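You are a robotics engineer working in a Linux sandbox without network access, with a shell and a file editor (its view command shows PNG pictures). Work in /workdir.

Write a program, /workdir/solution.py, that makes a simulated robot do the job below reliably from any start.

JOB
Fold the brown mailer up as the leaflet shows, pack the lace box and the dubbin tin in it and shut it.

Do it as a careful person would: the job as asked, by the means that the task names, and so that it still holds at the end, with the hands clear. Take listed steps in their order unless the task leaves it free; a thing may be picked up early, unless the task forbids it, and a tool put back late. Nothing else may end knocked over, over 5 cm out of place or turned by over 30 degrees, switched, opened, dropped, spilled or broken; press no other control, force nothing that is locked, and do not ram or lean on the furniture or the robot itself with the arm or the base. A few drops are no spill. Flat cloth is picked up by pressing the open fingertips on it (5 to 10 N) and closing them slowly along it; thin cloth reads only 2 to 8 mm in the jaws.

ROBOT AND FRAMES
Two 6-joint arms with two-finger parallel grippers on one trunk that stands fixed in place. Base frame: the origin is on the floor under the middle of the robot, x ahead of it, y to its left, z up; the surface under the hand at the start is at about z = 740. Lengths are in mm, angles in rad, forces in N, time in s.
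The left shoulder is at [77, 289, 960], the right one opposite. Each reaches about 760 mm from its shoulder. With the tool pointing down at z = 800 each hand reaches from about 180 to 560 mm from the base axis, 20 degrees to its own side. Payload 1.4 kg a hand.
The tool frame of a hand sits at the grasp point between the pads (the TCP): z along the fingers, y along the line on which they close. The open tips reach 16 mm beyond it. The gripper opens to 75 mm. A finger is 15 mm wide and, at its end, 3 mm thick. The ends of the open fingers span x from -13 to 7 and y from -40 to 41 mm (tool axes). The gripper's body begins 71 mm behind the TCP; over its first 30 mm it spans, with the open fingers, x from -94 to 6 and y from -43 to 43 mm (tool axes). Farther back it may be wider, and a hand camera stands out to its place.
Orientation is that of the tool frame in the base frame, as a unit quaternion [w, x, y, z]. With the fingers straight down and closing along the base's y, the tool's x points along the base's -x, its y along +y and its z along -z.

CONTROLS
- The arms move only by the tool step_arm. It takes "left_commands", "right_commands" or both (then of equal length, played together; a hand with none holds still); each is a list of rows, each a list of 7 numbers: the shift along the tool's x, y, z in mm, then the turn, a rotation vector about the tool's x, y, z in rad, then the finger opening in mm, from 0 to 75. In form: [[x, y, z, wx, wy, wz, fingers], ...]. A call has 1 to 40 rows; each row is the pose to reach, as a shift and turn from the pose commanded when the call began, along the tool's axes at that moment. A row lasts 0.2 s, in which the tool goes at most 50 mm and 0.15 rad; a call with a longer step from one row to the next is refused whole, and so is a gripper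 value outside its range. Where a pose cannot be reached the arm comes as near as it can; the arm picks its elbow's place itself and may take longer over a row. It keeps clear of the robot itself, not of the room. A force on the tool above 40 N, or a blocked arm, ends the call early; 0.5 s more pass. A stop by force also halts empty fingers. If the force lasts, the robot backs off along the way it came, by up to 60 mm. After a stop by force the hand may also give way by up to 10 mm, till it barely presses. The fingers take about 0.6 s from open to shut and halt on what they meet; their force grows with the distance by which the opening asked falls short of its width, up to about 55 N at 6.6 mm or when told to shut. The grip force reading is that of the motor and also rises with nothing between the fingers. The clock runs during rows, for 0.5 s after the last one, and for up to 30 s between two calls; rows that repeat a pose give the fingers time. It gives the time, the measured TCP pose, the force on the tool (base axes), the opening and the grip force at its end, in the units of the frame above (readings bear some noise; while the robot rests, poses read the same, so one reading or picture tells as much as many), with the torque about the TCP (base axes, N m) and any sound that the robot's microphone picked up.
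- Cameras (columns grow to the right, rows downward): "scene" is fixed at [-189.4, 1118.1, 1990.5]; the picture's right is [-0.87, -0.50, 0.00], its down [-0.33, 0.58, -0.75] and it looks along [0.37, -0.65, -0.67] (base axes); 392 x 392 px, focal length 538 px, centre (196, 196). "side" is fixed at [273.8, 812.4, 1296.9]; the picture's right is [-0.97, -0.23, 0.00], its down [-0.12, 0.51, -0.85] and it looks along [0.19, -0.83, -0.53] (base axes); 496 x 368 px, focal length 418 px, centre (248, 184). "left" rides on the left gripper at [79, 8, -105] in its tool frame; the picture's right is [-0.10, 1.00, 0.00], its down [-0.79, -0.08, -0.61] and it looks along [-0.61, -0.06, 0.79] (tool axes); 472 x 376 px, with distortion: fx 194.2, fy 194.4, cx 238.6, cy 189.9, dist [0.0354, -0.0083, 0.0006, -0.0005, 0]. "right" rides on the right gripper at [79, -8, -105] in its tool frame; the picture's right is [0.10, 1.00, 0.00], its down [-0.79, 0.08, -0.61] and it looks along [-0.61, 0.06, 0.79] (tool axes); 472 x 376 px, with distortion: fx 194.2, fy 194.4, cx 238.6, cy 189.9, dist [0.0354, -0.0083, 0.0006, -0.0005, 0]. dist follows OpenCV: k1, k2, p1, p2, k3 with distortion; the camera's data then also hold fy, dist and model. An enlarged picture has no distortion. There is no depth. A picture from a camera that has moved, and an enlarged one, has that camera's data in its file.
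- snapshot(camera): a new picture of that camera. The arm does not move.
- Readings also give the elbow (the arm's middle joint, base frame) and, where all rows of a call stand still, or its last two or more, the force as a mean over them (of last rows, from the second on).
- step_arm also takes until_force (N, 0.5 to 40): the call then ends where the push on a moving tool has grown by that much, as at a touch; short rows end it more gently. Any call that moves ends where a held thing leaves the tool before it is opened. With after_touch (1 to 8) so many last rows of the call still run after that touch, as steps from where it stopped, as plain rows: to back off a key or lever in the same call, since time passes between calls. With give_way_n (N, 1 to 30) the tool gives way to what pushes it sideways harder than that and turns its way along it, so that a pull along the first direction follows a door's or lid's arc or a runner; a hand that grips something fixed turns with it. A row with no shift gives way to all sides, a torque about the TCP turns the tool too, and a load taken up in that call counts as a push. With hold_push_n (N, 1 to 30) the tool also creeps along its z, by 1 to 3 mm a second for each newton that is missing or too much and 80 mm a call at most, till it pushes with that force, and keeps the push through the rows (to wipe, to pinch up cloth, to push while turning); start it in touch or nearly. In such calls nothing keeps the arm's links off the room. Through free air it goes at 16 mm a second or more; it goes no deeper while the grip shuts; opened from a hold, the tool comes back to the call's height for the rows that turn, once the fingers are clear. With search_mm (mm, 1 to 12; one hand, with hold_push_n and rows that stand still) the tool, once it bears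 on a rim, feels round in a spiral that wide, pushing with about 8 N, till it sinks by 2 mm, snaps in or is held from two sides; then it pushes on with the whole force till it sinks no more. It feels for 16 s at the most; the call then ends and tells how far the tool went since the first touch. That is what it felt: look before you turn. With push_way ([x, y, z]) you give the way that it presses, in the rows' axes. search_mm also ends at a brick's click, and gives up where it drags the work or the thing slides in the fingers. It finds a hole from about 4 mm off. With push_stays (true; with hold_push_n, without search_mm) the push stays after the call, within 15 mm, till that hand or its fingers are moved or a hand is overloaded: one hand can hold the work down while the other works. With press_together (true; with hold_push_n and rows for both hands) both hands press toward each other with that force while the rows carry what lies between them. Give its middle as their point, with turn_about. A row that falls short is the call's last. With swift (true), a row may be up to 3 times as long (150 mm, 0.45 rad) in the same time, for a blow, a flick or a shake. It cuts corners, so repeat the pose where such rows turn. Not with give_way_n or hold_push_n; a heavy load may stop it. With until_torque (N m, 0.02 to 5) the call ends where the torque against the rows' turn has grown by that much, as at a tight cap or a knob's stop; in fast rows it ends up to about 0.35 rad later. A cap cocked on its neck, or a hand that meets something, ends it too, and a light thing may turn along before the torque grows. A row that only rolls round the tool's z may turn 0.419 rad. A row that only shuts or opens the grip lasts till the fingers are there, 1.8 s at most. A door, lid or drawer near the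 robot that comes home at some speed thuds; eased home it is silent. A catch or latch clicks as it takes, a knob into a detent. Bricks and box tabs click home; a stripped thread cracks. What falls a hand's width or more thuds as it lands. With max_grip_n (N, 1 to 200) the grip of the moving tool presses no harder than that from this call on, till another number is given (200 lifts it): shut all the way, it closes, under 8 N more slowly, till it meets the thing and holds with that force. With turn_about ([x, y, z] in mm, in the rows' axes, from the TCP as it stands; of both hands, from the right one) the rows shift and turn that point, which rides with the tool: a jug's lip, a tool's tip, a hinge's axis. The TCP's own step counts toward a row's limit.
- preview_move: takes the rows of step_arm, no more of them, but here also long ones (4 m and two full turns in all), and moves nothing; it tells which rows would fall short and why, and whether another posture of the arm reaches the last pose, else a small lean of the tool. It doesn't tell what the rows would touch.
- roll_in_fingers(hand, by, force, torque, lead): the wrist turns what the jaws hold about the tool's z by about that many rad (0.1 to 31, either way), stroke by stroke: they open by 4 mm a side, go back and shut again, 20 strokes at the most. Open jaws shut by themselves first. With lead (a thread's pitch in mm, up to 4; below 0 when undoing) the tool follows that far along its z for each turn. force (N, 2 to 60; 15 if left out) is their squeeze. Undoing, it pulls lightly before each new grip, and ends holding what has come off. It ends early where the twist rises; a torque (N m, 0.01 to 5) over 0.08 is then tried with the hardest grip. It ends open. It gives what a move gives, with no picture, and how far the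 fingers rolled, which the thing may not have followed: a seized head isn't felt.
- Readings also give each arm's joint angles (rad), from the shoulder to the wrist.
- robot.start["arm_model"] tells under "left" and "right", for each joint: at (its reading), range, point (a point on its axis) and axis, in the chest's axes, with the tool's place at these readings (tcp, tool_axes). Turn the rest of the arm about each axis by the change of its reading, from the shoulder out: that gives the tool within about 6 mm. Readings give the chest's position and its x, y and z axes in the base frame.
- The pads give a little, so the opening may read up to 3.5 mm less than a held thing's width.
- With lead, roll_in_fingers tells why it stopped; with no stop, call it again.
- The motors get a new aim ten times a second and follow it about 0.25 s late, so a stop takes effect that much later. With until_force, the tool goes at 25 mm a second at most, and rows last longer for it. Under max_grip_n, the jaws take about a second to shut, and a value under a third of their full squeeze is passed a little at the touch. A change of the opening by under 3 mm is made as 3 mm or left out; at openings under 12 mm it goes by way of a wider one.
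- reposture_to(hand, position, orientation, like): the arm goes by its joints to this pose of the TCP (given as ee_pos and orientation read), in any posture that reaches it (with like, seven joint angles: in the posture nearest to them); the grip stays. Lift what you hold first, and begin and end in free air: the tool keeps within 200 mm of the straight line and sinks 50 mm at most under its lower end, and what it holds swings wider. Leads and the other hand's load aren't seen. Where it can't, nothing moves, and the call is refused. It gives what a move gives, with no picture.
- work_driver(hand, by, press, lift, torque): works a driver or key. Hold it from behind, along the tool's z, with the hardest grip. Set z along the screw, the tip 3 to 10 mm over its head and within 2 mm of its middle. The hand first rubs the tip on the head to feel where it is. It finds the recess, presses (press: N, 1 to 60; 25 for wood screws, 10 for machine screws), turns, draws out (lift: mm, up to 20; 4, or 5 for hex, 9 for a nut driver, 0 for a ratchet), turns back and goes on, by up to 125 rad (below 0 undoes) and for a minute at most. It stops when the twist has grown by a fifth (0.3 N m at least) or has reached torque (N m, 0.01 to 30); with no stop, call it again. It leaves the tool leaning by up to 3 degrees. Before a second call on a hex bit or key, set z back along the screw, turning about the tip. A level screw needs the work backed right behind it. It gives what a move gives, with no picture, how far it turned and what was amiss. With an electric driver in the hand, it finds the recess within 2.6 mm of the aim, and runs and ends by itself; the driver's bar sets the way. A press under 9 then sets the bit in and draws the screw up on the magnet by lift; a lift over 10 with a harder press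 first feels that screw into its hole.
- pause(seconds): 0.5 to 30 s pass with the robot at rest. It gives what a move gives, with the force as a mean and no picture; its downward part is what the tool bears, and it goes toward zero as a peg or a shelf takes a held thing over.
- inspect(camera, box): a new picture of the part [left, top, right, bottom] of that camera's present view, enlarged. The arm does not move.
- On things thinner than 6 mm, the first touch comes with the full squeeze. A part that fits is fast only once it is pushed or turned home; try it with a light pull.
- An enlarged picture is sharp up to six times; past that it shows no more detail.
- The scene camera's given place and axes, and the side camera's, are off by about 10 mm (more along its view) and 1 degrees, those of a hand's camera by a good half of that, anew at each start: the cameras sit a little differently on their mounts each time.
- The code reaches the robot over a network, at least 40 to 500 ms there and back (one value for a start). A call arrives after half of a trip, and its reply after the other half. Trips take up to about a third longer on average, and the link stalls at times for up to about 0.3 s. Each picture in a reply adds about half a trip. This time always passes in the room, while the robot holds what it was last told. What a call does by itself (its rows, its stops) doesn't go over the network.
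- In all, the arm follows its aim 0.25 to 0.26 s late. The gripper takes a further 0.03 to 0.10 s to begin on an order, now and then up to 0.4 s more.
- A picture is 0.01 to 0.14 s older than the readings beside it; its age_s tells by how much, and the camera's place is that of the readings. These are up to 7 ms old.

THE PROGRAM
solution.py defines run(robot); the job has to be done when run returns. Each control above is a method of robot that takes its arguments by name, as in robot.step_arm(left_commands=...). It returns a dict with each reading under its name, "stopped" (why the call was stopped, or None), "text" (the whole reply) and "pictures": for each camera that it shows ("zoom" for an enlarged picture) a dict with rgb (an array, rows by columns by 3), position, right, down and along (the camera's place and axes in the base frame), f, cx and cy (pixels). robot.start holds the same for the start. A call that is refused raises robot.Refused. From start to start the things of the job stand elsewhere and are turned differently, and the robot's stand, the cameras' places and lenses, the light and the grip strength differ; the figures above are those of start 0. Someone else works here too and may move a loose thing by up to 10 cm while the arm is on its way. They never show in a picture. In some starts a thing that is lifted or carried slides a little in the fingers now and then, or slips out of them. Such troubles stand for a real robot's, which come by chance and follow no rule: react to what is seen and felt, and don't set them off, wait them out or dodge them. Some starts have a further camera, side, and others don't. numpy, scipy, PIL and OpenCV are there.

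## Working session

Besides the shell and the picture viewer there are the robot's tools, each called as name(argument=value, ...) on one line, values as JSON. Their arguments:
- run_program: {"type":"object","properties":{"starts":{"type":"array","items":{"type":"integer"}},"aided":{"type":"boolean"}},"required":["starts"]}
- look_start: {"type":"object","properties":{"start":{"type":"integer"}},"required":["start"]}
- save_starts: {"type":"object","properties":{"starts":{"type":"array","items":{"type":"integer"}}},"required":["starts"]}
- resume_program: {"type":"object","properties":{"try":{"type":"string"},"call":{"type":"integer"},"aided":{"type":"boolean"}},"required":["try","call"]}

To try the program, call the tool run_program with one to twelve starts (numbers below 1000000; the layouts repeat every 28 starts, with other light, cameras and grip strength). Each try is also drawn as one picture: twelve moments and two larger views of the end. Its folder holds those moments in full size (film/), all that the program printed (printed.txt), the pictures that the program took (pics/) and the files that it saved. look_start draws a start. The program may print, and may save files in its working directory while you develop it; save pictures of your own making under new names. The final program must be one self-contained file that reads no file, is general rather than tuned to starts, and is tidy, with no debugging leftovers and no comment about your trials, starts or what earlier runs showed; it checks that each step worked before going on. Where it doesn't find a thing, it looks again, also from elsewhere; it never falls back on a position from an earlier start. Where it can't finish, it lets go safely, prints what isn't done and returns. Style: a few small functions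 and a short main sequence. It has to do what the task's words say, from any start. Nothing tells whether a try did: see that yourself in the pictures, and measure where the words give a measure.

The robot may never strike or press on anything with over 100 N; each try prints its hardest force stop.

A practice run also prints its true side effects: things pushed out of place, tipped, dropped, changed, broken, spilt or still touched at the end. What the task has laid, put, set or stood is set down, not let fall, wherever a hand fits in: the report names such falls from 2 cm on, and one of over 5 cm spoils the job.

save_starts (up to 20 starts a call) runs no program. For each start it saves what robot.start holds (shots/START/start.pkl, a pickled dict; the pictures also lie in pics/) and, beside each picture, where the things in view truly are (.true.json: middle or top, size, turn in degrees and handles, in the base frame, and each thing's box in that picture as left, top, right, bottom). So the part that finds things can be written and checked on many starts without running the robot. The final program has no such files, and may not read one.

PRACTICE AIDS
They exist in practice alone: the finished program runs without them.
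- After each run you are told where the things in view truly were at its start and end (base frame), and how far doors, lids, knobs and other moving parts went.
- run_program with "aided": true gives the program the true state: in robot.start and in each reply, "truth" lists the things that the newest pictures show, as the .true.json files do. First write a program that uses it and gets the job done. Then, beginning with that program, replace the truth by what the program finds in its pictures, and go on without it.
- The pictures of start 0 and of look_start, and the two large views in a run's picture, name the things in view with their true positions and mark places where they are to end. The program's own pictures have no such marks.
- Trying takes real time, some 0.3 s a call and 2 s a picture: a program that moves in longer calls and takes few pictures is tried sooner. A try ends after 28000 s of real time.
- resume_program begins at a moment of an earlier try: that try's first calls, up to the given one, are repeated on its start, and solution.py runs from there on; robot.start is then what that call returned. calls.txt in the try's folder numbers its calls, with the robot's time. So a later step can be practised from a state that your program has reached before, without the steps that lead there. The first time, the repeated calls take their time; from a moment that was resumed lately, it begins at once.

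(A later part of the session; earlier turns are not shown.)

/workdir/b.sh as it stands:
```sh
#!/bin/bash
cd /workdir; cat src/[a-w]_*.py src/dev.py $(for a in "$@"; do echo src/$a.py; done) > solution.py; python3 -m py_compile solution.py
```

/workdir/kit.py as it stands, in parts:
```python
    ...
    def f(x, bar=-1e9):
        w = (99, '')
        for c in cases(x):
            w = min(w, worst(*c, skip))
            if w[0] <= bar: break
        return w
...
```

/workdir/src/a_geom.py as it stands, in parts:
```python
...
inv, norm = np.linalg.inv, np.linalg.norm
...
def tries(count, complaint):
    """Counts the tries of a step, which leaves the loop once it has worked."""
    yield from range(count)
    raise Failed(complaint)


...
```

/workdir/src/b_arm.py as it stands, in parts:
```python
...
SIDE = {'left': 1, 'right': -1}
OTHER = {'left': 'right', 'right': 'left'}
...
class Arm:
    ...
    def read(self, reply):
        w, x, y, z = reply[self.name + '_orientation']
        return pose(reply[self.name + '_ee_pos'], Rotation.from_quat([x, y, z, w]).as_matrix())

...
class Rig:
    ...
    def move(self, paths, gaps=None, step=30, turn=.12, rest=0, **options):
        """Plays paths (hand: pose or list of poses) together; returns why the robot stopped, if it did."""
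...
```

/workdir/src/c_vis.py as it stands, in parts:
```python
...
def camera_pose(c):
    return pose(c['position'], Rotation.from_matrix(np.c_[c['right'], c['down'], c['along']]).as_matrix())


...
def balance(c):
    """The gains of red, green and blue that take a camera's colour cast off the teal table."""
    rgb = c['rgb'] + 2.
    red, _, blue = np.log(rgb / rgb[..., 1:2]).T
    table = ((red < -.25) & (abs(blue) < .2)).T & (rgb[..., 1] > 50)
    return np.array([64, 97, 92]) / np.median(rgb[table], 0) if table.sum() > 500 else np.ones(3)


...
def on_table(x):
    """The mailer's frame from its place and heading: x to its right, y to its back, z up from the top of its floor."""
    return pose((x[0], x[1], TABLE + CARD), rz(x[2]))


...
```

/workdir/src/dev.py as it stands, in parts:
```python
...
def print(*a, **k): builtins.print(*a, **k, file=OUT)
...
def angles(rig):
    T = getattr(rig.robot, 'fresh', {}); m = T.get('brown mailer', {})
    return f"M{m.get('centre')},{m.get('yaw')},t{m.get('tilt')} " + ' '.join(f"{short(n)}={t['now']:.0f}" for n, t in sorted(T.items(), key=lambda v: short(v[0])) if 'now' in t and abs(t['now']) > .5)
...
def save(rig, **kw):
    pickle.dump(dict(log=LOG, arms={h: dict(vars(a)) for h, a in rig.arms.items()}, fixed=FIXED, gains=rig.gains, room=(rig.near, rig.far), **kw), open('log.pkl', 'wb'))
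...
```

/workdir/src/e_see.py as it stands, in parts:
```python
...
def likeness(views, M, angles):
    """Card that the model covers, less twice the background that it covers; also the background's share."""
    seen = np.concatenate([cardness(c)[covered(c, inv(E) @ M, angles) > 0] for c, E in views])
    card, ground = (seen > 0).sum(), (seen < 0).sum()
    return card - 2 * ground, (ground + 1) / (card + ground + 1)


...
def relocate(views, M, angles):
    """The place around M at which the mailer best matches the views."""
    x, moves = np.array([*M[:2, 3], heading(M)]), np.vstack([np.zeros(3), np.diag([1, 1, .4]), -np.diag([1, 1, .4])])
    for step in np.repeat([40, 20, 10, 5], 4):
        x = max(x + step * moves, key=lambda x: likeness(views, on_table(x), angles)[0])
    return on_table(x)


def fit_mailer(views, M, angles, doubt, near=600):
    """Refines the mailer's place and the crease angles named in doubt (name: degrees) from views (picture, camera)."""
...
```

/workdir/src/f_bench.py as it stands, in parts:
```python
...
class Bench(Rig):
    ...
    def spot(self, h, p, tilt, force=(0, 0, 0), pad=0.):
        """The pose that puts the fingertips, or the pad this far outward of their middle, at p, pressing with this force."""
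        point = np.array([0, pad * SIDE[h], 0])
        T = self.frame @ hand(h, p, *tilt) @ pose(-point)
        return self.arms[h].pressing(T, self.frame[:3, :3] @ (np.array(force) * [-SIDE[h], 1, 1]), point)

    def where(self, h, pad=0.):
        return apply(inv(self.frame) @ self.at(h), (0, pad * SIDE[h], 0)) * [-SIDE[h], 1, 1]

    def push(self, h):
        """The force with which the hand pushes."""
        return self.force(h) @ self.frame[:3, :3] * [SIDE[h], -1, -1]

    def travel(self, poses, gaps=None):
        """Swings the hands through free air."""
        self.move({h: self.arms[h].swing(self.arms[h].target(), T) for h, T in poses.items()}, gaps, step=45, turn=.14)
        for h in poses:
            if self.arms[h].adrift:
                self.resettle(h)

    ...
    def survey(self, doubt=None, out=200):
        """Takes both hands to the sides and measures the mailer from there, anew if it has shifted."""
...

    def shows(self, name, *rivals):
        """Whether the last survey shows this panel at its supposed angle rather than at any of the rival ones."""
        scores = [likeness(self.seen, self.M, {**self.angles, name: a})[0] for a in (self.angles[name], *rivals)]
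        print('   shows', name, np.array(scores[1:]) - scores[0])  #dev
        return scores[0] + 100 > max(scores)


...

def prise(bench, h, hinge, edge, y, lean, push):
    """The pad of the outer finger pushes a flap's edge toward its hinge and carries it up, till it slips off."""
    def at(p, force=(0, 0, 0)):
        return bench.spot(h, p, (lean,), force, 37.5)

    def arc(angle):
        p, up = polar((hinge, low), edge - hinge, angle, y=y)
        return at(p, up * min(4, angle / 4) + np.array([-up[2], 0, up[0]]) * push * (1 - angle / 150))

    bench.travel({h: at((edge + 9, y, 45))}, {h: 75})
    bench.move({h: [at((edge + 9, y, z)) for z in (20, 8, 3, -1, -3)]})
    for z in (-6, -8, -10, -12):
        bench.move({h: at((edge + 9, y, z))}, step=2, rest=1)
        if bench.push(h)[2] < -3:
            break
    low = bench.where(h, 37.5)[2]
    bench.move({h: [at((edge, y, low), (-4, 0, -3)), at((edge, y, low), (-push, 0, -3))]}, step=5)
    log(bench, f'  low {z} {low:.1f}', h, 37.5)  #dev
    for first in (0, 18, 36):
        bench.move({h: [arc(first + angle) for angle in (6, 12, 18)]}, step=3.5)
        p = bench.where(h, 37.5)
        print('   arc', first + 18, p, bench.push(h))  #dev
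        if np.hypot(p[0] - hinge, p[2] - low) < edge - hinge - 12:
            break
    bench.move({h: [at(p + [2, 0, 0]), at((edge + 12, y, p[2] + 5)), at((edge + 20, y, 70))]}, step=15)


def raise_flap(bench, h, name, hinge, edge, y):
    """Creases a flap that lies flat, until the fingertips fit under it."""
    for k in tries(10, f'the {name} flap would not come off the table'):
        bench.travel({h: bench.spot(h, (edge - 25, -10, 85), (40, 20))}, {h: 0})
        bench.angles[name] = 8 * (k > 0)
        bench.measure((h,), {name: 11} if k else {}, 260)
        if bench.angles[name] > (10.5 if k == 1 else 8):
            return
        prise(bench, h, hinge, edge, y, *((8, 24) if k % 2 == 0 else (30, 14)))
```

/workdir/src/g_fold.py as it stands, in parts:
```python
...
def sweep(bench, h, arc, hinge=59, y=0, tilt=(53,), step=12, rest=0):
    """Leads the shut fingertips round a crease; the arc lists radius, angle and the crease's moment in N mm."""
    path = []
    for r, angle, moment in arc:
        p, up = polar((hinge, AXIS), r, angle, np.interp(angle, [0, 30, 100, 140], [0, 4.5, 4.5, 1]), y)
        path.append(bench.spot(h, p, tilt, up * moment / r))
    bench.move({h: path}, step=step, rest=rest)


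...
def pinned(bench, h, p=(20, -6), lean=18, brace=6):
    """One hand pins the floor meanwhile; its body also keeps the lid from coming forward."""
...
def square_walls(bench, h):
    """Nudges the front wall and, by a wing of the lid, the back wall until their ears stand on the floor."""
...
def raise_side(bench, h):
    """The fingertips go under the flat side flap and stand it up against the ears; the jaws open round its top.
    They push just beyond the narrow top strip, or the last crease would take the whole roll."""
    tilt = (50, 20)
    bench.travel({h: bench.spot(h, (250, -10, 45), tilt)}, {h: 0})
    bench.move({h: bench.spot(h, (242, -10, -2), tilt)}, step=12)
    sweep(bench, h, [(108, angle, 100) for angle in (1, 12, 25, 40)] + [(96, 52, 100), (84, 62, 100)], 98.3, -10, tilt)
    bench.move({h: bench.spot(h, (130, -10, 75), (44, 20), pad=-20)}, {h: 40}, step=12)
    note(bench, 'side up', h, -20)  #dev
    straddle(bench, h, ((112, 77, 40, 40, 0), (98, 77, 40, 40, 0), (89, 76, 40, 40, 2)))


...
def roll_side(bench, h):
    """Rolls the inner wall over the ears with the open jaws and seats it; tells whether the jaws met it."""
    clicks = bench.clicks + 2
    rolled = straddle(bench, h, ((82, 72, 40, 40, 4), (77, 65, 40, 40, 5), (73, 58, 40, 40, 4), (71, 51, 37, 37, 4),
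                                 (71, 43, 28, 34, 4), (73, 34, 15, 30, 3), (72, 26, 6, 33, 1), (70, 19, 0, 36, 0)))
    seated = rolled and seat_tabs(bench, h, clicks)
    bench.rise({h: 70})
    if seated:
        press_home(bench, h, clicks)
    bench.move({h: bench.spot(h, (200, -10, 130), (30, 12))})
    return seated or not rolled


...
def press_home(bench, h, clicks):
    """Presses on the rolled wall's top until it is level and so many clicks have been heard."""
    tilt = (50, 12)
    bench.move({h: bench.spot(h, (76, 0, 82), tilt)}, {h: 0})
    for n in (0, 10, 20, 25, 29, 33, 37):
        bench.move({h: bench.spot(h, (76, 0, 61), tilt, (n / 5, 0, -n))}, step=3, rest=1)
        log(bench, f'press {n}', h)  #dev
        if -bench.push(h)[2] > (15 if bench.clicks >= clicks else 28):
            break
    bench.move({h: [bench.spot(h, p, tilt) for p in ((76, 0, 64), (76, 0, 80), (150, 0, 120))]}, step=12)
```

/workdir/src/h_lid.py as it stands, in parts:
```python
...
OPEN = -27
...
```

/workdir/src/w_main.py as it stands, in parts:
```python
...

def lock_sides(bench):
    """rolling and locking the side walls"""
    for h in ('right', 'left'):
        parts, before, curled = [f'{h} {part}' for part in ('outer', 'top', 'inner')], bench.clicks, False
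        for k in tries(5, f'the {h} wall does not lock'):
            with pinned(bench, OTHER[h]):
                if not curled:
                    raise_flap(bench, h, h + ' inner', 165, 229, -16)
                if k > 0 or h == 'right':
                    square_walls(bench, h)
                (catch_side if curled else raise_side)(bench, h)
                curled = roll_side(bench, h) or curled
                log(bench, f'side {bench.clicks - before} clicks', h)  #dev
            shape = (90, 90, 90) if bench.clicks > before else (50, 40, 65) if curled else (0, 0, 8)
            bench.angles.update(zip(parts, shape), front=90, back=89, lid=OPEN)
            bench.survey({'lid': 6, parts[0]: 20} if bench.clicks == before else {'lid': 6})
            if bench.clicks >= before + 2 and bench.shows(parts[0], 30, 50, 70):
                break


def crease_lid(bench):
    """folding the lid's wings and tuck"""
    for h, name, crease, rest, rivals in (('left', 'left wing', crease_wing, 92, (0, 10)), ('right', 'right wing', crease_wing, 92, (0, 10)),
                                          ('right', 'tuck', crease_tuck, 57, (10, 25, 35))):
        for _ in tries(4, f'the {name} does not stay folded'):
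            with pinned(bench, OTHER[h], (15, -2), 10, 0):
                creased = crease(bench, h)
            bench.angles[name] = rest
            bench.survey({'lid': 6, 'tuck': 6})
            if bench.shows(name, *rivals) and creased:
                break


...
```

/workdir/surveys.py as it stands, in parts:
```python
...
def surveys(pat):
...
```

```bash
cd /workdir; python3 - <<'E'
def show(run,a0,a1):
    L=[l.split() for l in open(f'runs/{run}/calls.txt')]
    t=[(int(l[0]),float(l[1]),l[3]) for l in L]
    print(run,' '.join(f"{b[0]}:{b[1]-a[1]:.1f}{'' if b[2]=='step_arm' else b[2][:2]}" for a,b in zip(t,t[1:]) if a0<b[0]<a1))
show('081_start101',404,435)
show('076_start30',358,380)
E
python3 - <<'E'
from PIL import Image
import glob
fs=['/workdir/runs/081_start101/pics/'+n for n in ('485_left.png','486_right.png','559_left.png','560_right.png')]
ims=[Image.open(f).convert('RGB') for f in fs]
W,H=ims[0].size
o=Image.new('RGB',(2*W,2*H))
for k,i in enumerate(ims): o.paste(i,(k%2*W,k//2*H))
o=o.resize((int(o.width*1.4),int(o.height*1.4)),Image.LANCZOS); o.save('/workdir/v/a.png')
E
```

```text
081_start101 405:0.8 406:1.4 407:0.8 408:0.8 409:1.7 410:0.8 411:1.2 412:1.2 413:0.8 414:0.8 415:0.9 416:2.4 417:3.2 418:1.8 419:1.4 420:1.4 421:1.8 422:1.4 423:1.4 424:1.4 425:2.4 426:1.6 427:1.3 428:2.3 429:2.2 430:2.4 431:2.4 432:3.4 433:1.2 434:3.8
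076_start30 359:0.8 360:1.1 361:2.4 362:3.4 363:1.5 364:1.4 365:2.0 366:1.6 367:1.4 368:2.2 369:2.2 370:2.4 371:2.4 372:1.6 373:3.6 374:1.2 375:3.9 376:1.4 377:0.1sn 378:0.1sn 379:2.7
```

View /workdir/v/a.png

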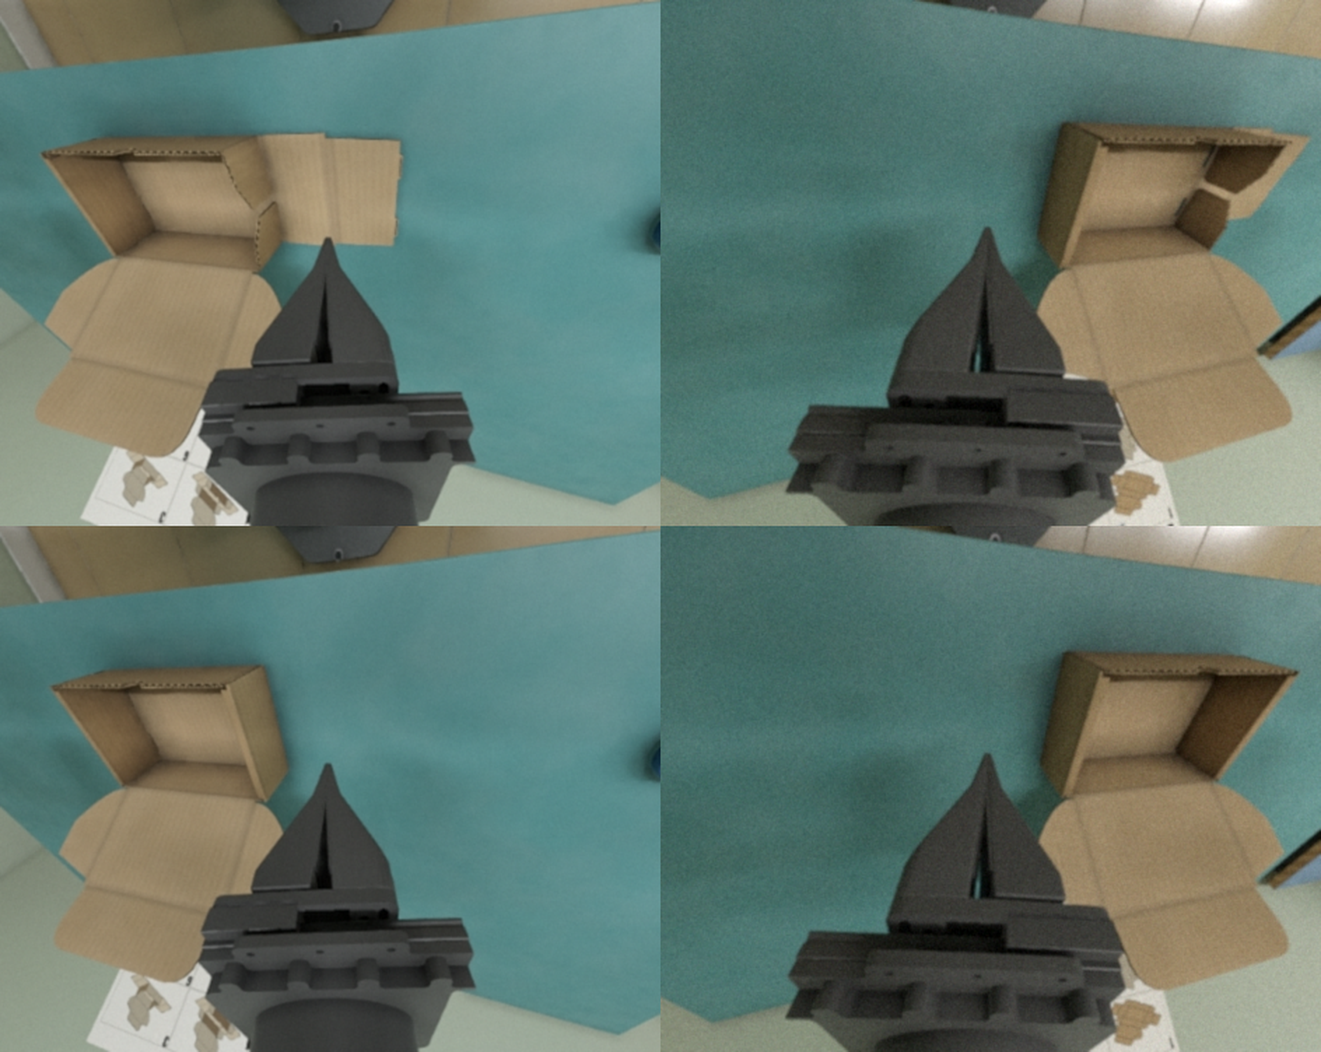

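```bash
cd /workdir; python3 - <<'E'
import re
def sub(f, a, b):
    s = open(f).read(); assert s.count(a) == 1, (f, a, s.count(a)); open(f, 'w').write(s.replace(a, b))
F, G, W = 'src/f_bench.py', 'src/g_fold.py', 'src/w_main.py'
sub(F, '''def prise(bench, h, hinge, edge, y, lean, push):
    """The pad of the outer finger pushes a flap's edge toward its hinge and carries it up, till it slips off."""''',
'''def prise(bench, h, hinge, edge, y, lean, push, fade):
    """The pad of the outer finger pushes a flap's edge toward its hinge and carries it up, till it slips off.
    The push lessens on the way, to nothing at the angle fade."""''')
sub(F, 'push * (1 - angle / 150))', 'push * (1 - angle / fade))')
sub(F, 'def raise_flap(bench, h, name, hinge, edge, y):', 'def raise_flap(bench, h, name, hinge, edge, y, fade=150):')
sub(F, "prise(bench, h, hinge, edge, y, *((8, 24) if k % 2 == 0 else (30, 14)))", "prise(bench, h, hinge, edge, y, *((8, 24, fade) if k % 2 == 0 else (30, 14, 150)))")
sub(F, '''    def shows(self, name, *rivals):
        """Whether the last survey shows this panel at its supposed angle rather than at any of the rival ones."""
        scores = [likeness(self.seen, self.M, {**self.angles, name: a})[0] for a in (self.angles[name], *rivals)]
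''', '''    def match(self, angles):
        """How well the last survey agrees with these crease angles."""
        return likeness(self.seen, self.M, {**self.angles, **dict(angles)})[0]

    def shows(self, name, *rivals):
        """Whether the last survey shows this panel at its supposed angle rather than at any of the rival ones."""
        scores = [self.match({name: angle}) for angle in (self.angles[name], *rivals)]
''')
sub(G, "    bench.move({h: path}, step=step, rest=rest)", "    return bench.move({h: path}, step=step, rest=rest)")
sub(G, '''    """Leads the shut fingertips round a crease; the arc lists radius, angle and the crease's moment in N mm."""''',
 '''    """Leads the shut fingertips round a crease and tells of a stop; the arc lists radius, angle and the crease's moment in N mm."""''')
sub(G, '''    tilt = (50, 20)
    bench.travel({h: bench.spot(h, (250, -10, 45), tilt)}, {h: 0})
    bench.move({h: bench.spot(h, (242, -10, -2), tilt)}, step=12)
    sweep(bench, h, [(108, angle, 100) for angle in (1, 12, 25, 40)] + [(96, 52, 100), (84, 62, 100)], 98.3, -10, tilt)
''', '''    tilt, r = (50, 20), np.interp(bench.angles[h + ' inner'], (16, 30), (108, 90))
    bench.travel({h: bench.spot(h, (250, -10, 45), tilt)}, {h: 0})
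    bench.move({h: bench.spot(h, (242, -10, -2), tilt)}, step=12)
    for _ in range(3):
        log(bench, f'entry {r:.0f}', h)  #dev
        if bench.push(h)[2] < -2:
            bench.move({h: bench.spot(h, bench.where(h) + [0, 0, 2], tilt)})
        if not sweep(bench, h, [(r, angle, 100) for angle in (1, 12, 25, 40)] + [(r / 2 + 42, 52, 100), (84, 62, 100)], 98.3, -10, tilt):
            break
''')
sub(G, "(15 if bench.clicks >= clicks else 28)", "(21 if bench.clicks >= clicks else 28)")
s = open(W).read()
a, b = s.index('def lock_sides'), s.index('def crease_lid')
s = s[:a] + '''SIDE_SHAPES = {'flat': (0, 0, 8), 'raised': (48, 3, 12), 'curled': (50, 40, 65), 'rolled': (90, 90, 90)}


def lock_sides(bench):
    """rolling and locking the side walls"""
    for h in ('right', 'left'):
        parts, before, shape = [f'{h} {part}' for part in ('outer', 'top', 'inner')], bench.clicks, 'flat'
        for k in tries(5, f'the {h} wall does not lock'):
            with pinned(bench, OTHER[h]):
                if shape == 'flat':
                    raise_flap(bench, h, h + ' inner', 165, 229, -16, 80)
                if k > 0 or h == 'right':
                    square_walls(bench, h)
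                (raise_side if shape in ('flat', 'raised') else catch_side)(bench, h)
                roll_side(bench, h)
                log(bench, f'side {bench.clicks - before} clicks', h)  #dev
            bench.angles.update(zip(parts, SIDE_SHAPES['rolled']), front=90, back=89, lid=OPEN)
            bench.survey({'lid': 6})
            shape = max(SIDE_SHAPES, key=lambda name: bench.match(zip(parts, SIDE_SHAPES[name])))
            print('   shape', shape, [bench.match(zip(parts, v)) for v in SIDE_SHAPES.values()])  #dev
            bench.angles.update(zip(parts, SIDE_SHAPES[shape]))
            if bench.clicks >= before + 2 and shape == 'rolled':
                break


''' + s[b:]
open(W, 'w').write(s)
sub(G, '''    """Rolls the inner wall over the ears with the open jaws and seats it; tells whether the jaws met it."""''', '''    """Rolls the inner wall over the ears with the open jaws and seats it."""''')
sub(G, '''    bench.move({h: bench.spot(h, (200, -10, 130), (30, 12))})
    return seated or not rolled
''', '''    bench.move({h: bench.spot(h, (200, -10, 130), (30, 12))})
''')
E
cat kit.py; cat surveys.py; cat runs/081_start108/pics/$(ls runs/081_start108/pics | tail -2 | head -1) | head -40
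```

```text
import glob, pickle
for f in sorted(glob.glob('/workdir/src/[a-w]_*.py')): exec(compile(open(f).read(), f, 'exec'))
exec(open('/workdir/clear.py').read())
np.set_printoptions(precision=1, suppress=True, linewidth=200)
def Q(h, T): return solve_joints(SIDE[h], T @ inv(TIP))
def test(tag, M, angles, pic=False, lim=25, **hands):
    qs, gaps, mg = {}, {}, []
    for h in SIDE:
        p, a, gap, *c = hands.get(h, ((300, -50, 150), (10,), 0))
        qs[h], m = Q(h, M @ hand(h, p, *a) @ pose(-np.array(c[0] if c else (0, 0, 0)))); gaps[h] = gap
        if h in hands: mg.append(f'{h[0]}{m:.2f}' + ('' if m > .1 else str(qs[h])))
    d = clearances(qs, gaps, M, angles)
    print(tag, *mg, ' '.join(f'{k}={v:.0f}' for k, v in sorted(d.items(), key=lambda kv: kv[1])[:6] if v < lim))
    if pic: draw(qs, gaps, M, angles)
def worst(M, angles, hands, skip=()):
    qs, gaps, m = {}, {}, 99
    for h in SIDE:
        p, a, gap, *c = hands.get(h, ((300, -50, 150), (10,), 0))
        qs[h], mg = Q(h, M @ hand(h, p, *a) @ pose(-np.array(c[0] if c else (0, 0, 0)))); gaps[h] = gap
        if h in hands: m = min(m, mg * 100)
    d = clearances(qs, gaps, M, angles); d['reach'] = m
    for k in d:
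        if 'finger-table' in k: d[k] *= 2
    return min((v, k) for k, v in d.items() if not any(s in k for s in skip))
def search(cases, x0, lo, hi, n=150, skip=(), seed=0, cap=30):
    """cases(x) -> list of (M, angles, hands)"""
    rng = np.random.default_rng(seed); lo, hi = np.array(lo, float), np.array(hi, float)
    def f(x, bar=-1e9):
        w = (99, '')
        for c in cases(x):
            w = min(w, worst(*c, skip))
            if w[0] <= bar: break
        return w
    x = np.array(x0, float); b = f(x)
    for i in range(n):
        if b[0] >= cap: break
        y = np.clip(x + (hi - lo) * rng.normal(size=len(x)) * rng.choice([.05, .15, .4]) * (rng.random(len(x)) < .6), lo, hi); v = f(y, b[0])
        if v[0] > b[0]: x, b = y, v
    print(np.round(x), f'{b[0]:.0f}', b[1]); return x
"""logged surveys with truth (dev)"""
exec(open('/workdir/kit.py').read())
NAME={'front wall':'front','back wall':'back','lid':'lid','tuck flap':'tuck'}
for h in SIDE: NAME.update({f'{h} outer wall':f'{h} outer',f'{h} wall top':f'{h} top',f'{h} inner wall':f'{h} inner',f'{h} front ear':f'{h} front ear',f'{h} back ear':f'{h} back ear',f'{h} lid wing':f'{h} wing'})
def surveys(pat):
    for f in sorted(glob.glob(f'/workdir/runs/{pat}*/log.pkl')):
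        L=pickle.load(open(f,'rb'))['log']; T={}
        for i,e in enumerate(L):
            for t in e['r'].get('truth') or []:
                n=t['name'].replace('brown mailer ','')
                if n in NAME: T[NAME[n]]=t['now']
            if 'pic' in e and 'pic' in L[i-1] and e['pic'].get('hand')=='right' and L[i-1]['pic'].get('hand')=='left' and T.get('back',0)>50:
                nx=([v for v in L[i:] if 'cmd' in v]+[e])[0]
                yield f.split('/')[3][4:]+f"#{e['n']}", [(dict(v['pic'],rgb=v['pic']['rgb'].astype(np.float32)),v['eye']) for v in (L[i-1],e)], e['M'], e['angles'], dict(T), nx['M']
{"position": [261.4, -251.9, 987.4], "right": [-0.0925, 0.9645, 0.2474], "down": [0.8074, -0.0728, 0.5856], "along": [0.5828, 0.2539, -0.772], "f": 194.2, "cx": 238.6, "cy": 189.9, "fy": 194.4, "dist": [0.0354, -0.0083, 0.0006, -0.0005, 0], "model": "radial", "age_s": 0.037}
```

```bash
cd /workdir; cat > t8.py <<'E'
exec(open('/workdir/surveys.py').read())
import sys, collections
cnt = collections.Counter(); margins = collections.defaultdict(list)
for pat in sys.argv[1:]:
  for tag, views, M, angles, T, M2 in surveys(pat):
    if T.get('left front ear', 0) < 60 or T.get('right front ear', 0) < 60 or abs(T.get('left wing', 0)) > 20 or T.get('lid', 0) > 0: continue
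    for h in SIDE:
        parts = [f'{h} {p}' for p in ('outer', 'top', 'inner')]
        if h == 'left' and T.get('right outer', 0) < 80: continue
        if h == 'right' and T.get('left outer', 0) > 5: continue
        true = [round(T.get(p, 0)) for p in parts]
        A = {**angles, **dict(zip(parts, SIDE_SHAPES['rolled']))}
        M1, A = fit_mailer(views, relocate(views, M, A), A, {'lid': 6})
        sc = {k: likeness(views, M1, {**A, **dict(zip(parts, v))})[0] for k, v in SIDE_SHAPES.items()}
        best = max(sc, key=sc.get); s = sorted(sc.values())
        kind = 'flat' if true[0] < 10 else 'rolled' if true[0] > 85 else 'other'
        cnt[kind, best] += 1; margins[kind].append((s[-1] - s[-2], round(norm((M1 - M2)[:2, 3]), 1)))
        if kind != best: print(tag, h, true, best, {k: v - s[-1] for k, v in sc.items()}, f'{norm((M1 - M2)[:2, 3]):.1f}', f'{likeness(views, M1, A)[1]:.2f}')
print(cnt)
for k, v in margins.items(): print(k, 'min margin', min(v)[0], 'max shift', max(x[1] for x in v))
E
time timeout 550 python3 t8.py 076 071_start14 065_start0 072 074
```

```text
start14#373 right [50, 30, 81] curled {'flat': np.int64(-12776), 'raised': np.int64(-6582), 'curled': np.int64(0), 'rolled': np.int64(-1205)} 0.5 0.01
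start14#435 right [50, 30, 81] curled {'flat': np.int64(-13120), 'raised': np.int64(-6486), 'curled': np.int64(0), 'rolled': np.int64(-1081)} 1.4 0.01
start14#497 right [51, 30, 81] curled {'flat': np.int64(-13070), 'raised': np.int64(-6797), 'curled': np.int64(0), 'rolled': np.int64(-1075)} 1.1 0.01
start14#559 right [49, 30, 81] curled {'flat': np.int64(-12882), 'raised': np.int64(-6193), 'curled': np.int64(0), 'rolled': np.int64(-1185)} 0.6 0.01
start14#624 right [49, 30, 81] curled {'flat': np.int64(-13383), 'raised': np.int64(-6600), 'curled': np.int64(0), 'rolled': np.int64(-102)} 9.6 0.01
start0#413 right [47, 39, 65] rolled {'flat': np.int64(-16308), 'raised': np.int64(-8768), 'curled': np.int64(-4301), 'rolled': np.int64(0)} 0.0 0.04
start0#473 right [11, 43, 64] curled {'flat': np.int64(-4927), 'raised': np.int64(-3876), 'curled': np.int64(0), 'rolled': np.int64(-1168)} 0.1 0.02
start0#482 right [12, 43, 64] curled {'flat': np.int64(-6119), 'raised': np.int64(-2167), 'curled': np.int64(0), 'rolled': np.int64(-1423)} 0.3 0.03
start0#512 right [23, 44, 65] curled {'flat': np.int64(-8139), 'raised': np.int64(-3430), 'curled': np.int64(0), 'rolled': np.int64(-1574)} 0.0 0.02
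start0#574 right [12, 43, 64] curled {'flat': np.int64(-6274), 'raised': np.int64(-1853), 'curled': np.int64(0), 'rolled': np.int64(-1316)} 1.3 0.02
Counter({('flat', 'flat'): 28, ('rolled', 'rolled'): 24, ('other', 'curled'): 9, ('other', 'rolled'): 1})
flat min margin 5233 max shift 1.7
rolled min margin 4175 max shift 0.1
other min margin 102 max shift 9.6
real	0m58.085s
user	0m48.659s
sys	0m0.903s
```

```bash
cd /workdir; ls runs/081_start108/pics | tail -30 | grep png | tr '\n' ' '; ls runs/081_start100/pics | tail -30 | grep png | tr '\n' ' '; cat > t9.py <<'E'
exec(open('/workdir/kit.py').read())
import json, sys
from PIL import Image
def load(run, n):
    c = json.load(open(f'/workdir/runs/{run}/pics/{n}.json')); c['rgb'] = np.array(Image.open(f'/workdir/runs/{run}/pics/{n}.png').convert('RGB'))
    return c
for run, h in (('081_start108', 'left'), ('081_start100', 'right')):
    fs = sorted(f.split('/')[-1][:-4] for f in glob.glob(f'/workdir/runs/{run}/pics/*.png'))
    pairs = [(a, b) for a, b in zip(fs, fs[1:]) if a.endswith('left') and b.endswith('right') and int(b[:3]) == int(a[:3]) + 1][-3:]
    for pair in pairs:
        A = {'front': 90, 'back': 89, 'lid': OPEN, **{f'{s} {e} ear': 88 for s in SIDE for e in ('front', 'back')}}
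        parts = [f'{h} {p}' for p in ('outer', 'top', 'inner')]
        if h == 'left': A.update({f'right {p}': 90 for p in ('outer', 'top', 'inner')})
        A.update(zip(parts, SIDE_SHAPES['rolled'])); tot = dict.fromkeys(SIDE_SHAPES, 0)
        for n in pair:
            c = load(run, n); c['rgb'] = (c['rgb'] * balance(load(run, '000_' + n[4:]))).astype(np.float32)
            v = [(c, camera_pose(c))]; M = relocate(v, on_table([376, 0, -90]), A); M, A1 = fit_mailer(v, M, A, {'lid': 6})
            for k, s in SIDE_SHAPES.items(): tot[k] += int(likeness(v, M, {**A1, **dict(zip(parts, s))})[0])
        print(run, pair, tot)
E
python3 t9.py
```

```text
414_left.png 415_right.png 428_left.png 439_left.png 447_left.png 465_left.png 466_right.png 496_left.png 497_right.png 529_left.png 530_right.png 563_left.png 564_right.png 596_left.png 597_right.png 448_right.png 457_right.png 465_right.png 506_left.png 507_right.png 518_right.png 526_right.png 534_right.png 543_right.png 551_right.png 559_right.png 568_right.png 576_right.png 584_right.png 593_right.png 081_start108 ('529_left', '530_right') {'flat': 50454, 'raised': 56751, 'curled': 54813, 'rolled': 53667}
081_start108 ('563_left', '564_right') {'flat': 47147, 'raised': 59727, 'curled': 57698, 'rolled': 56509}
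081_start108 ('596_left', '597_right') {'flat': 46905, 'raised': 60305, 'curled': 58190, 'rolled': 56956}
081_start100 ('298_left', '299_right') {'flat': 61099, 'raised': 57530, 'curled': 61418, 'rolled': 59440}
081_start100 ('386_left', '387_right') {'flat': 61885, 'raised': 69384, 'curled': 67257, 'rolled': 65925}
081_start100 ('506_left', '507_right') {'flat': 59218, 'raised': 65762, 'curled': 64281, 'rolled': 63206}
```

```bash
cd /workdir; ./b.sh x_all
```

```text
(no output)
```

run_program(starts=[100,101,108,45,31,14,7,50,12,38,29,44], aided=true)

```text
start 100: the program ran to its end; ended at 1201 s after 634 calls; force stops 0; side effects: none; picture: runs/082_start100/film.png
truly, at the start (base frame, mm): brown mailer middle [275.0, -59.0, 741.0], turned -64.0 degrees; lace box middle [196.0, -397.0, 748.0], turned 70.0 degrees; brown mailer inside top [278.0, -58.0, 743.0], turned -64.0 degrees; dubbin tin middle [419.0, 413.0, 749.0], turned -59.0 degrees; brown mailer right outer wall middle [332.0, -176.0, 741.0], turned to -0.0 degrees (shut 90.0, open 0.0); brown mailer right front ear middle [248.0, -207.0, 741.0], turned to -0.0 degrees (shut 90.0, open 0.0); brown mailer right wall top middle [347.0, -208.0, 741.0], turned to 0.0 degrees (shut 90.0, open 0.0); brown mailer front wall middle [194.0, -99.0, 741.0], turned to 0.0 degrees (shut 90.0, open 0.0); brown mailer right inner wall middle [362.0, -238.0, 741.0], turned to 0.0 degrees (shut 90.0, open 0.0); brown mailer right back ear middle [408.0, -129.0, 741.0], turned to 0.0 degrees (shut 90.0, open 0.0); brown mailer back wall middle [356.0, -20.0, 741.0], turned to -0.0 degrees (shut 90.0, open 0.0); brown mailer right lid wing middle [485.0, -80.0, 741.0], turned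 to 0.0 degrees (shut 90.0, open 0.0); brown mailer left front ear middle [142.0, 11.0, 741.0], turned to -0.0 degrees (shut 90.0, open 0.0); brown mailer left outer wall middle [218.0, 58.0, 741.0], turned to -0.0 degrees (shut 90.0, open 0.0); brown mailer lid middle [436.0, 19.0, 741.0], turned to -0.0 degrees (shut 90.0, open 0.0); brown mailer left back ear middle [302.0, 89.0, 741.0], turned to 0.0 degrees (shut 90.0, open 0.0)
truly, at the end (base frame, mm): brown mailer middle [370.0, -21.0, 741.0], turned -91.0 degrees; lace box middle [367.0, -45.0, 751.0], turned -92.0 degrees; brown mailer inside top [374.0, -21.0, 743.0], turned -91.0 degrees; dubbin tin middle [373.0, 29.0, 752.0], turned -179.0 degrees; brown mailer left wall top middle [371.0, 74.0, 804.0], turned to 94.2 degrees (shut 90.0, open 0.0); brown mailer right wall top middle [368.0, -116.0, 804.0], turned to 93.9 degrees (shut 90.0, open 0.0); brown mailer left outer wall middle [371.0, 78.0, 773.0], turned to 89.6 degrees (shut 90.0, open 0.0); brown mailer right outer wall middle [368.0, -119.0, 773.0], turned to 89.6 degrees (shut 90.0, open 0.0); brown mailer right front ear middle [335.0, -115.0, 772.0], turned to 89.5 degrees (shut 90.0, open 0.0); brown mailer left inner wall middle [371.0, 71.0, 773.0], turned to 85.2 degrees (shut 90.0, open 0.0); brown mailer left lid wing middle [372.0, 64.0, 779.0], turned to 94.4 degrees (shut 90.0, open 0.0); brown mailer right inner wall middle [368.0, -112.0, 773.0], turned to 85.5 degrees (shut 90.0, open 0.0); brown mailer right lid wing middle [369.0, -106.0, 779.0], turned to 93.7 degrees (shut 90.0, open 0.0); brown mailer left back ear middle [403.0, 74.0, 771.0], turned to 89.5 degrees (shut 90.0, open 0.0); brown mailer right back ear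 middle [400.0, -116.0, 771.0], turned to 89.5 degrees (shut 90.0, open 0.0); brown mailer lid middle [370.0, -21.0, 802.0], turned to 91.1 degrees (shut 90.0, open 0.0)
truly, parts that move: brown mailer right outer wall turns from 90 (shut) to 0 (open) degrees: -0 at the start, -0 to 90.4 on the way, 89.6 at the end; brown mailer right front ear turns from 90 (shut) to 0 (open) degrees: -0 at the start, -61.3 to 151.9 on the way, 89.5 at the end; brown mailer right wall top turns from 90 (shut) to 0 (open) degrees: 0 at the start, 0 to 99.2 on the way, 93.9 at the end; brown mailer front wall turns from 90 (shut) to 0 (open) degrees: 0 at the start, 0 to 155.8 on the way, 89.2 at the end; brown mailer right inner wall turns from 90 (shut) to 0 (open) degrees: 0 at the start, 0 to 110.6 on the way, 85.5 at the end; brown mailer right back ear turns from 90 (shut) to 0 (open) degrees: 0 at the start, -69.7 to 146.9 on the way, 89.5 at the end; brown mailer back wall turns from 90 (shut) to 0 (open) degrees: -0 at the start, -0 to 158.4 on the way, 91.2 at the end; brown mailer right lid wing turns from 90 (shut) to 0 (open) degrees: 0 at the start, -1.6 to 161.4 on the way, 93.7 at the end
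off #630 [-17.7 -60.7 144.3] F [ 0.4 -0.5  1.3] g70 M[370.0, -21.0, 741.0],-91.0,t0 bw=91 fw=89 l=91 lbe=90 lfe=90 liw=85 llw=94 low=90 lwt=94 rlw=94 
  survey [376.3  -4.3] -89.9 [('lid', 88), ('tuck', 87)] 0.03 #634 M[370.0, -21.0, 741.0],-91.0,t0 lbe=90 lfe=90 liw=85 llw=94 low=90 lwt=94 rbe=90 rf
END 634 1200 lac[367.0, -45.0, 751.0],-92.0,t0 inM[24.  -2.6  8. ] dub[373.0, 29.0, 752.0],-179.0,t0 inM[-50.    2.1   9. ]

start 101: the program ran to its end; ended at 1126 s after 667 calls; force stops 1, the hardest at 40 N; side effects: none; picture: runs/082_start101/film.png
truly, at the start (base frame, mm): brown mailer middle [472.0, -21.0, 741.0], turned -54.0 degrees; lace box middle [424.0, -321.0, 748.0], turned -128.0 degrees; brown mailer inside top [476.0, -18.0, 743.0], turned -54.0 degrees; dubbin tin middle [582.0, 330.0, 749.0], turned 136.0 degrees; brown mailer front wall middle [399.0, -74.0, 741.0], turned to 0.0 degrees (shut 90.0, open 0.0); brown mailer left front ear middle [329.0, 25.0, 741.0], turned to -0.0 degrees (shut 90.0, open 0.0); brown mailer right front ear middle [471.0, -171.0, 741.0], turned to -0.0 degrees (shut 90.0, open 0.0); brown mailer left outer wall middle [396.0, 85.0, 741.0], turned to -0.0 degrees (shut 90.0, open 0.0); brown mailer left wall top middle [376.0, 113.0, 741.0], turned to 0.0 degrees (shut 90.0, open 0.0); brown mailer right outer wall middle [549.0, -126.0, 741.0], turned to -0.0 degrees (shut 90.0, open 0.0); brown mailer left inner wall middle [355.0, 141.0, 741.0], turned to 0.0 degrees (shut 90.0, open 0.0); brown mailer right wall top middle [569.0, -154.0, 741.0], turned to 0.0 degrees (shut 90.0, open 0.0); brown mailer back wall middle [546.0, 33.0, 741.0], turned to -0.0 degrees (shut 90.0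, open 0.0); brown mailer right inner wall middle [589.0, -182.0, 741.0], turned to 0.0 degrees (shut 90.0, open 0.0); brown mailer left back ear middle [473.0, 130.0, 741.0], turned to 0.0 degrees (shut 90.0, open 0.0); brown mailer right back ear middle [616.0, -66.0, 741.0], turned to 0.0 degrees (shut 90.0, open 0.0)
truly, at the end (base frame, mm): brown mailer middle [385.0, -5.0, 741.0], turned -89.0 degrees; lace box middle [379.0, -34.0, 751.0], turned -90.0 degrees; brown mailer inside top [389.0, -5.0, 743.0], turned -89.0 degrees; dubbin tin middle [386.0, 45.0, 752.0], turned 105.0 degrees; brown mailer left wall top middle [384.0, 90.0, 804.0], turned to 94.1 degrees (shut 90.0, open 0.0); brown mailer right wall top middle [386.0, -100.0, 804.0], turned to 94.0 degrees (shut 90.0, open 0.0); brown mailer left front ear middle [351.0, 89.0, 772.0], turned to 89.5 degrees (shut 90.0, open 0.0); brown mailer left outer wall middle [384.0, 93.0, 773.0], turned to 89.6 degrees (shut 90.0, open 0.0); brown mailer right outer wall middle [386.0, -104.0, 773.0], turned to 89.6 degrees (shut 90.0, open 0.0); brown mailer right front ear middle [353.0, -101.0, 772.0], turned to 89.5 degrees (shut 90.0, open 0.0); brown mailer left inner wall middle [384.0, 86.0, 773.0], turned to 85.3 degrees (shut 90.0, open 0.0); brown mailer left lid wing middle [385.0, 79.0, 779.0], turned to 95.6 degrees (shut 90.0, open 0.0); brown mailer right inner wall middle [386.0, -97.0, 773.0], turned to 85.4 degrees (shut 90.0, open 0.0); brown mailer right lid wing middle [387.0, -90.0, 779.0], turned to 94.8 degrees (shut 90.0, open 0.0); brown mailer left back ear middle [416.0, 90.0, 771.0], turned to 89.5 degrees (shut 90.0, open 0.0); brown mailer right back ear middle [418.0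, -100.0, 771.0], turned to 89.5 degrees (shut 90.0, open 0.0)
truly, parts that move: brown mailer front wall turns from 90 (shut) to 0 (open) degrees: 0 at the start, 0 to 154.7 on the way, 89.2 at the end; brown mailer left front ear turns from 90 (shut) to 0 (open) degrees: -0 at the start, -57.7 to 150.8 on the way, 89.5 at the end; brown mailer right front ear turns from 90 (shut) to 0 (open) degrees: -0 at the start, -57.7 to 145.2 on the way, 89.5 at the end; brown mailer left outer wall turns from 90 (shut) to 0 (open) degrees: -0 at the start, -0 to 90.4 on the way, 89.6 at the end; brown mailer left wall top turns from 90 (shut) to 0 (open) degrees: 0 at the start, -1 to 98.3 on the way, 94.1 at the end; brown mailer right outer wall turns from 90 (shut) to 0 (open) degrees: -0 at the start, -0 to 90.5 on the way, 89.6 at the end; brown mailer left inner wall turns from 90 (shut) to 0 (open) degrees: 0 at the start, -0.4 to 109.9 on the way, 85.3 at the end; brown mailer right wall top turns from 90 (shut) to 0 (open) degrees: 0 at the start, -0.1 to 99.2 on the way, 94 at the end
off #663 [-18.2 -59.1 143.6] F [-0.1 -0.2 -0.2] g71 M[385.0, -5.0, 741.0],-89.0,t0 bw=91 fw=89 l=91 lbe=90 lfe=90 liw=85 llw=96 low=90 lwt=94 rlw=95 r
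  survey [377.5   3.5] -88.4 [('lid', 88), ('tuck', 87)] 0.04 #667 M[385.0, -5.0, 741.0],-89.0,t0 lbe=90 lfe=90 liw=85 llw=96 low=90 lwt=94 rbe=90 rfe
END 667 1125 lac[379.0, -34.0, 751.0],-90.0,t0 inM[28.9 -6.5  8. ] dub[386.0, 45.0, 752.0],105.0,t0 inM[-50.    1.9   9. ]

start 108: the program ran to its end; ended at 1079 s after 626 calls; force stops 0; side effects: none; picture: runs/082_start108/film.png
truly, at the start (base frame, mm): brown mailer middle [463.0, 93.0, 741.0], turned -37.0 degrees; lace box middle [663.0, -252.0, 748.0], turned -107.0 degrees; brown mailer inside top [466.0, 96.0, 743.0], turned -37.0 degrees; dubbin tin middle [417.0, 391.0, 749.0], turned 25.0 degrees; brown mailer left wall top middle [331.0, 192.0, 741.0], turned to 0.0 degrees (shut 90.0, open 0.0); brown mailer left inner wall middle [303.0, 212.0, 741.0], turned to 0.0 degrees (shut 90.0, open 0.0); brown mailer left outer wall middle [359.0, 171.0, 741.0], turned to -0.0 degrees (shut 90.0, open 0.0); brown mailer left back ear middle [419.0, 237.0, 741.0], turned to 0.0 degrees (shut 90.0, open 0.0); brown mailer left front ear middle [313.0, 94.0, 741.0], turned to -0.0 degrees (shut 90.0, open 0.0); brown mailer left lid wing middle [482.0, 304.0, 741.0], turned to 0.0 degrees (shut 90.0, open 0.0); brown mailer back wall middle [517.0, 166.0, 741.0], turned to -0.0 degrees (shut 90.0, open 0.0); brown mailer front wall middle [409.0, 21.0, 741.0], turned to 0.0 degrees (shut 90.0, open 0.0); brown mailer lid middle [570.0, 237.0, 741.0], turned to -0.0 degrees (shut 90.0, open 0.0); brown mailer right back ear middle [614.0, 93.0, 741.0], turned to 0.0 degrees (shut 90.0, open 0.0); brown mailer right outer wall middle [568.0, 16.0, 741.0], turned to -0.0 degrees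 (shut 90.0, open 0.0); brown mailer tuck flap middle [621.0, 306.0, 741.0], turned to -0.0 degrees (shut 90.0, open 0.0)
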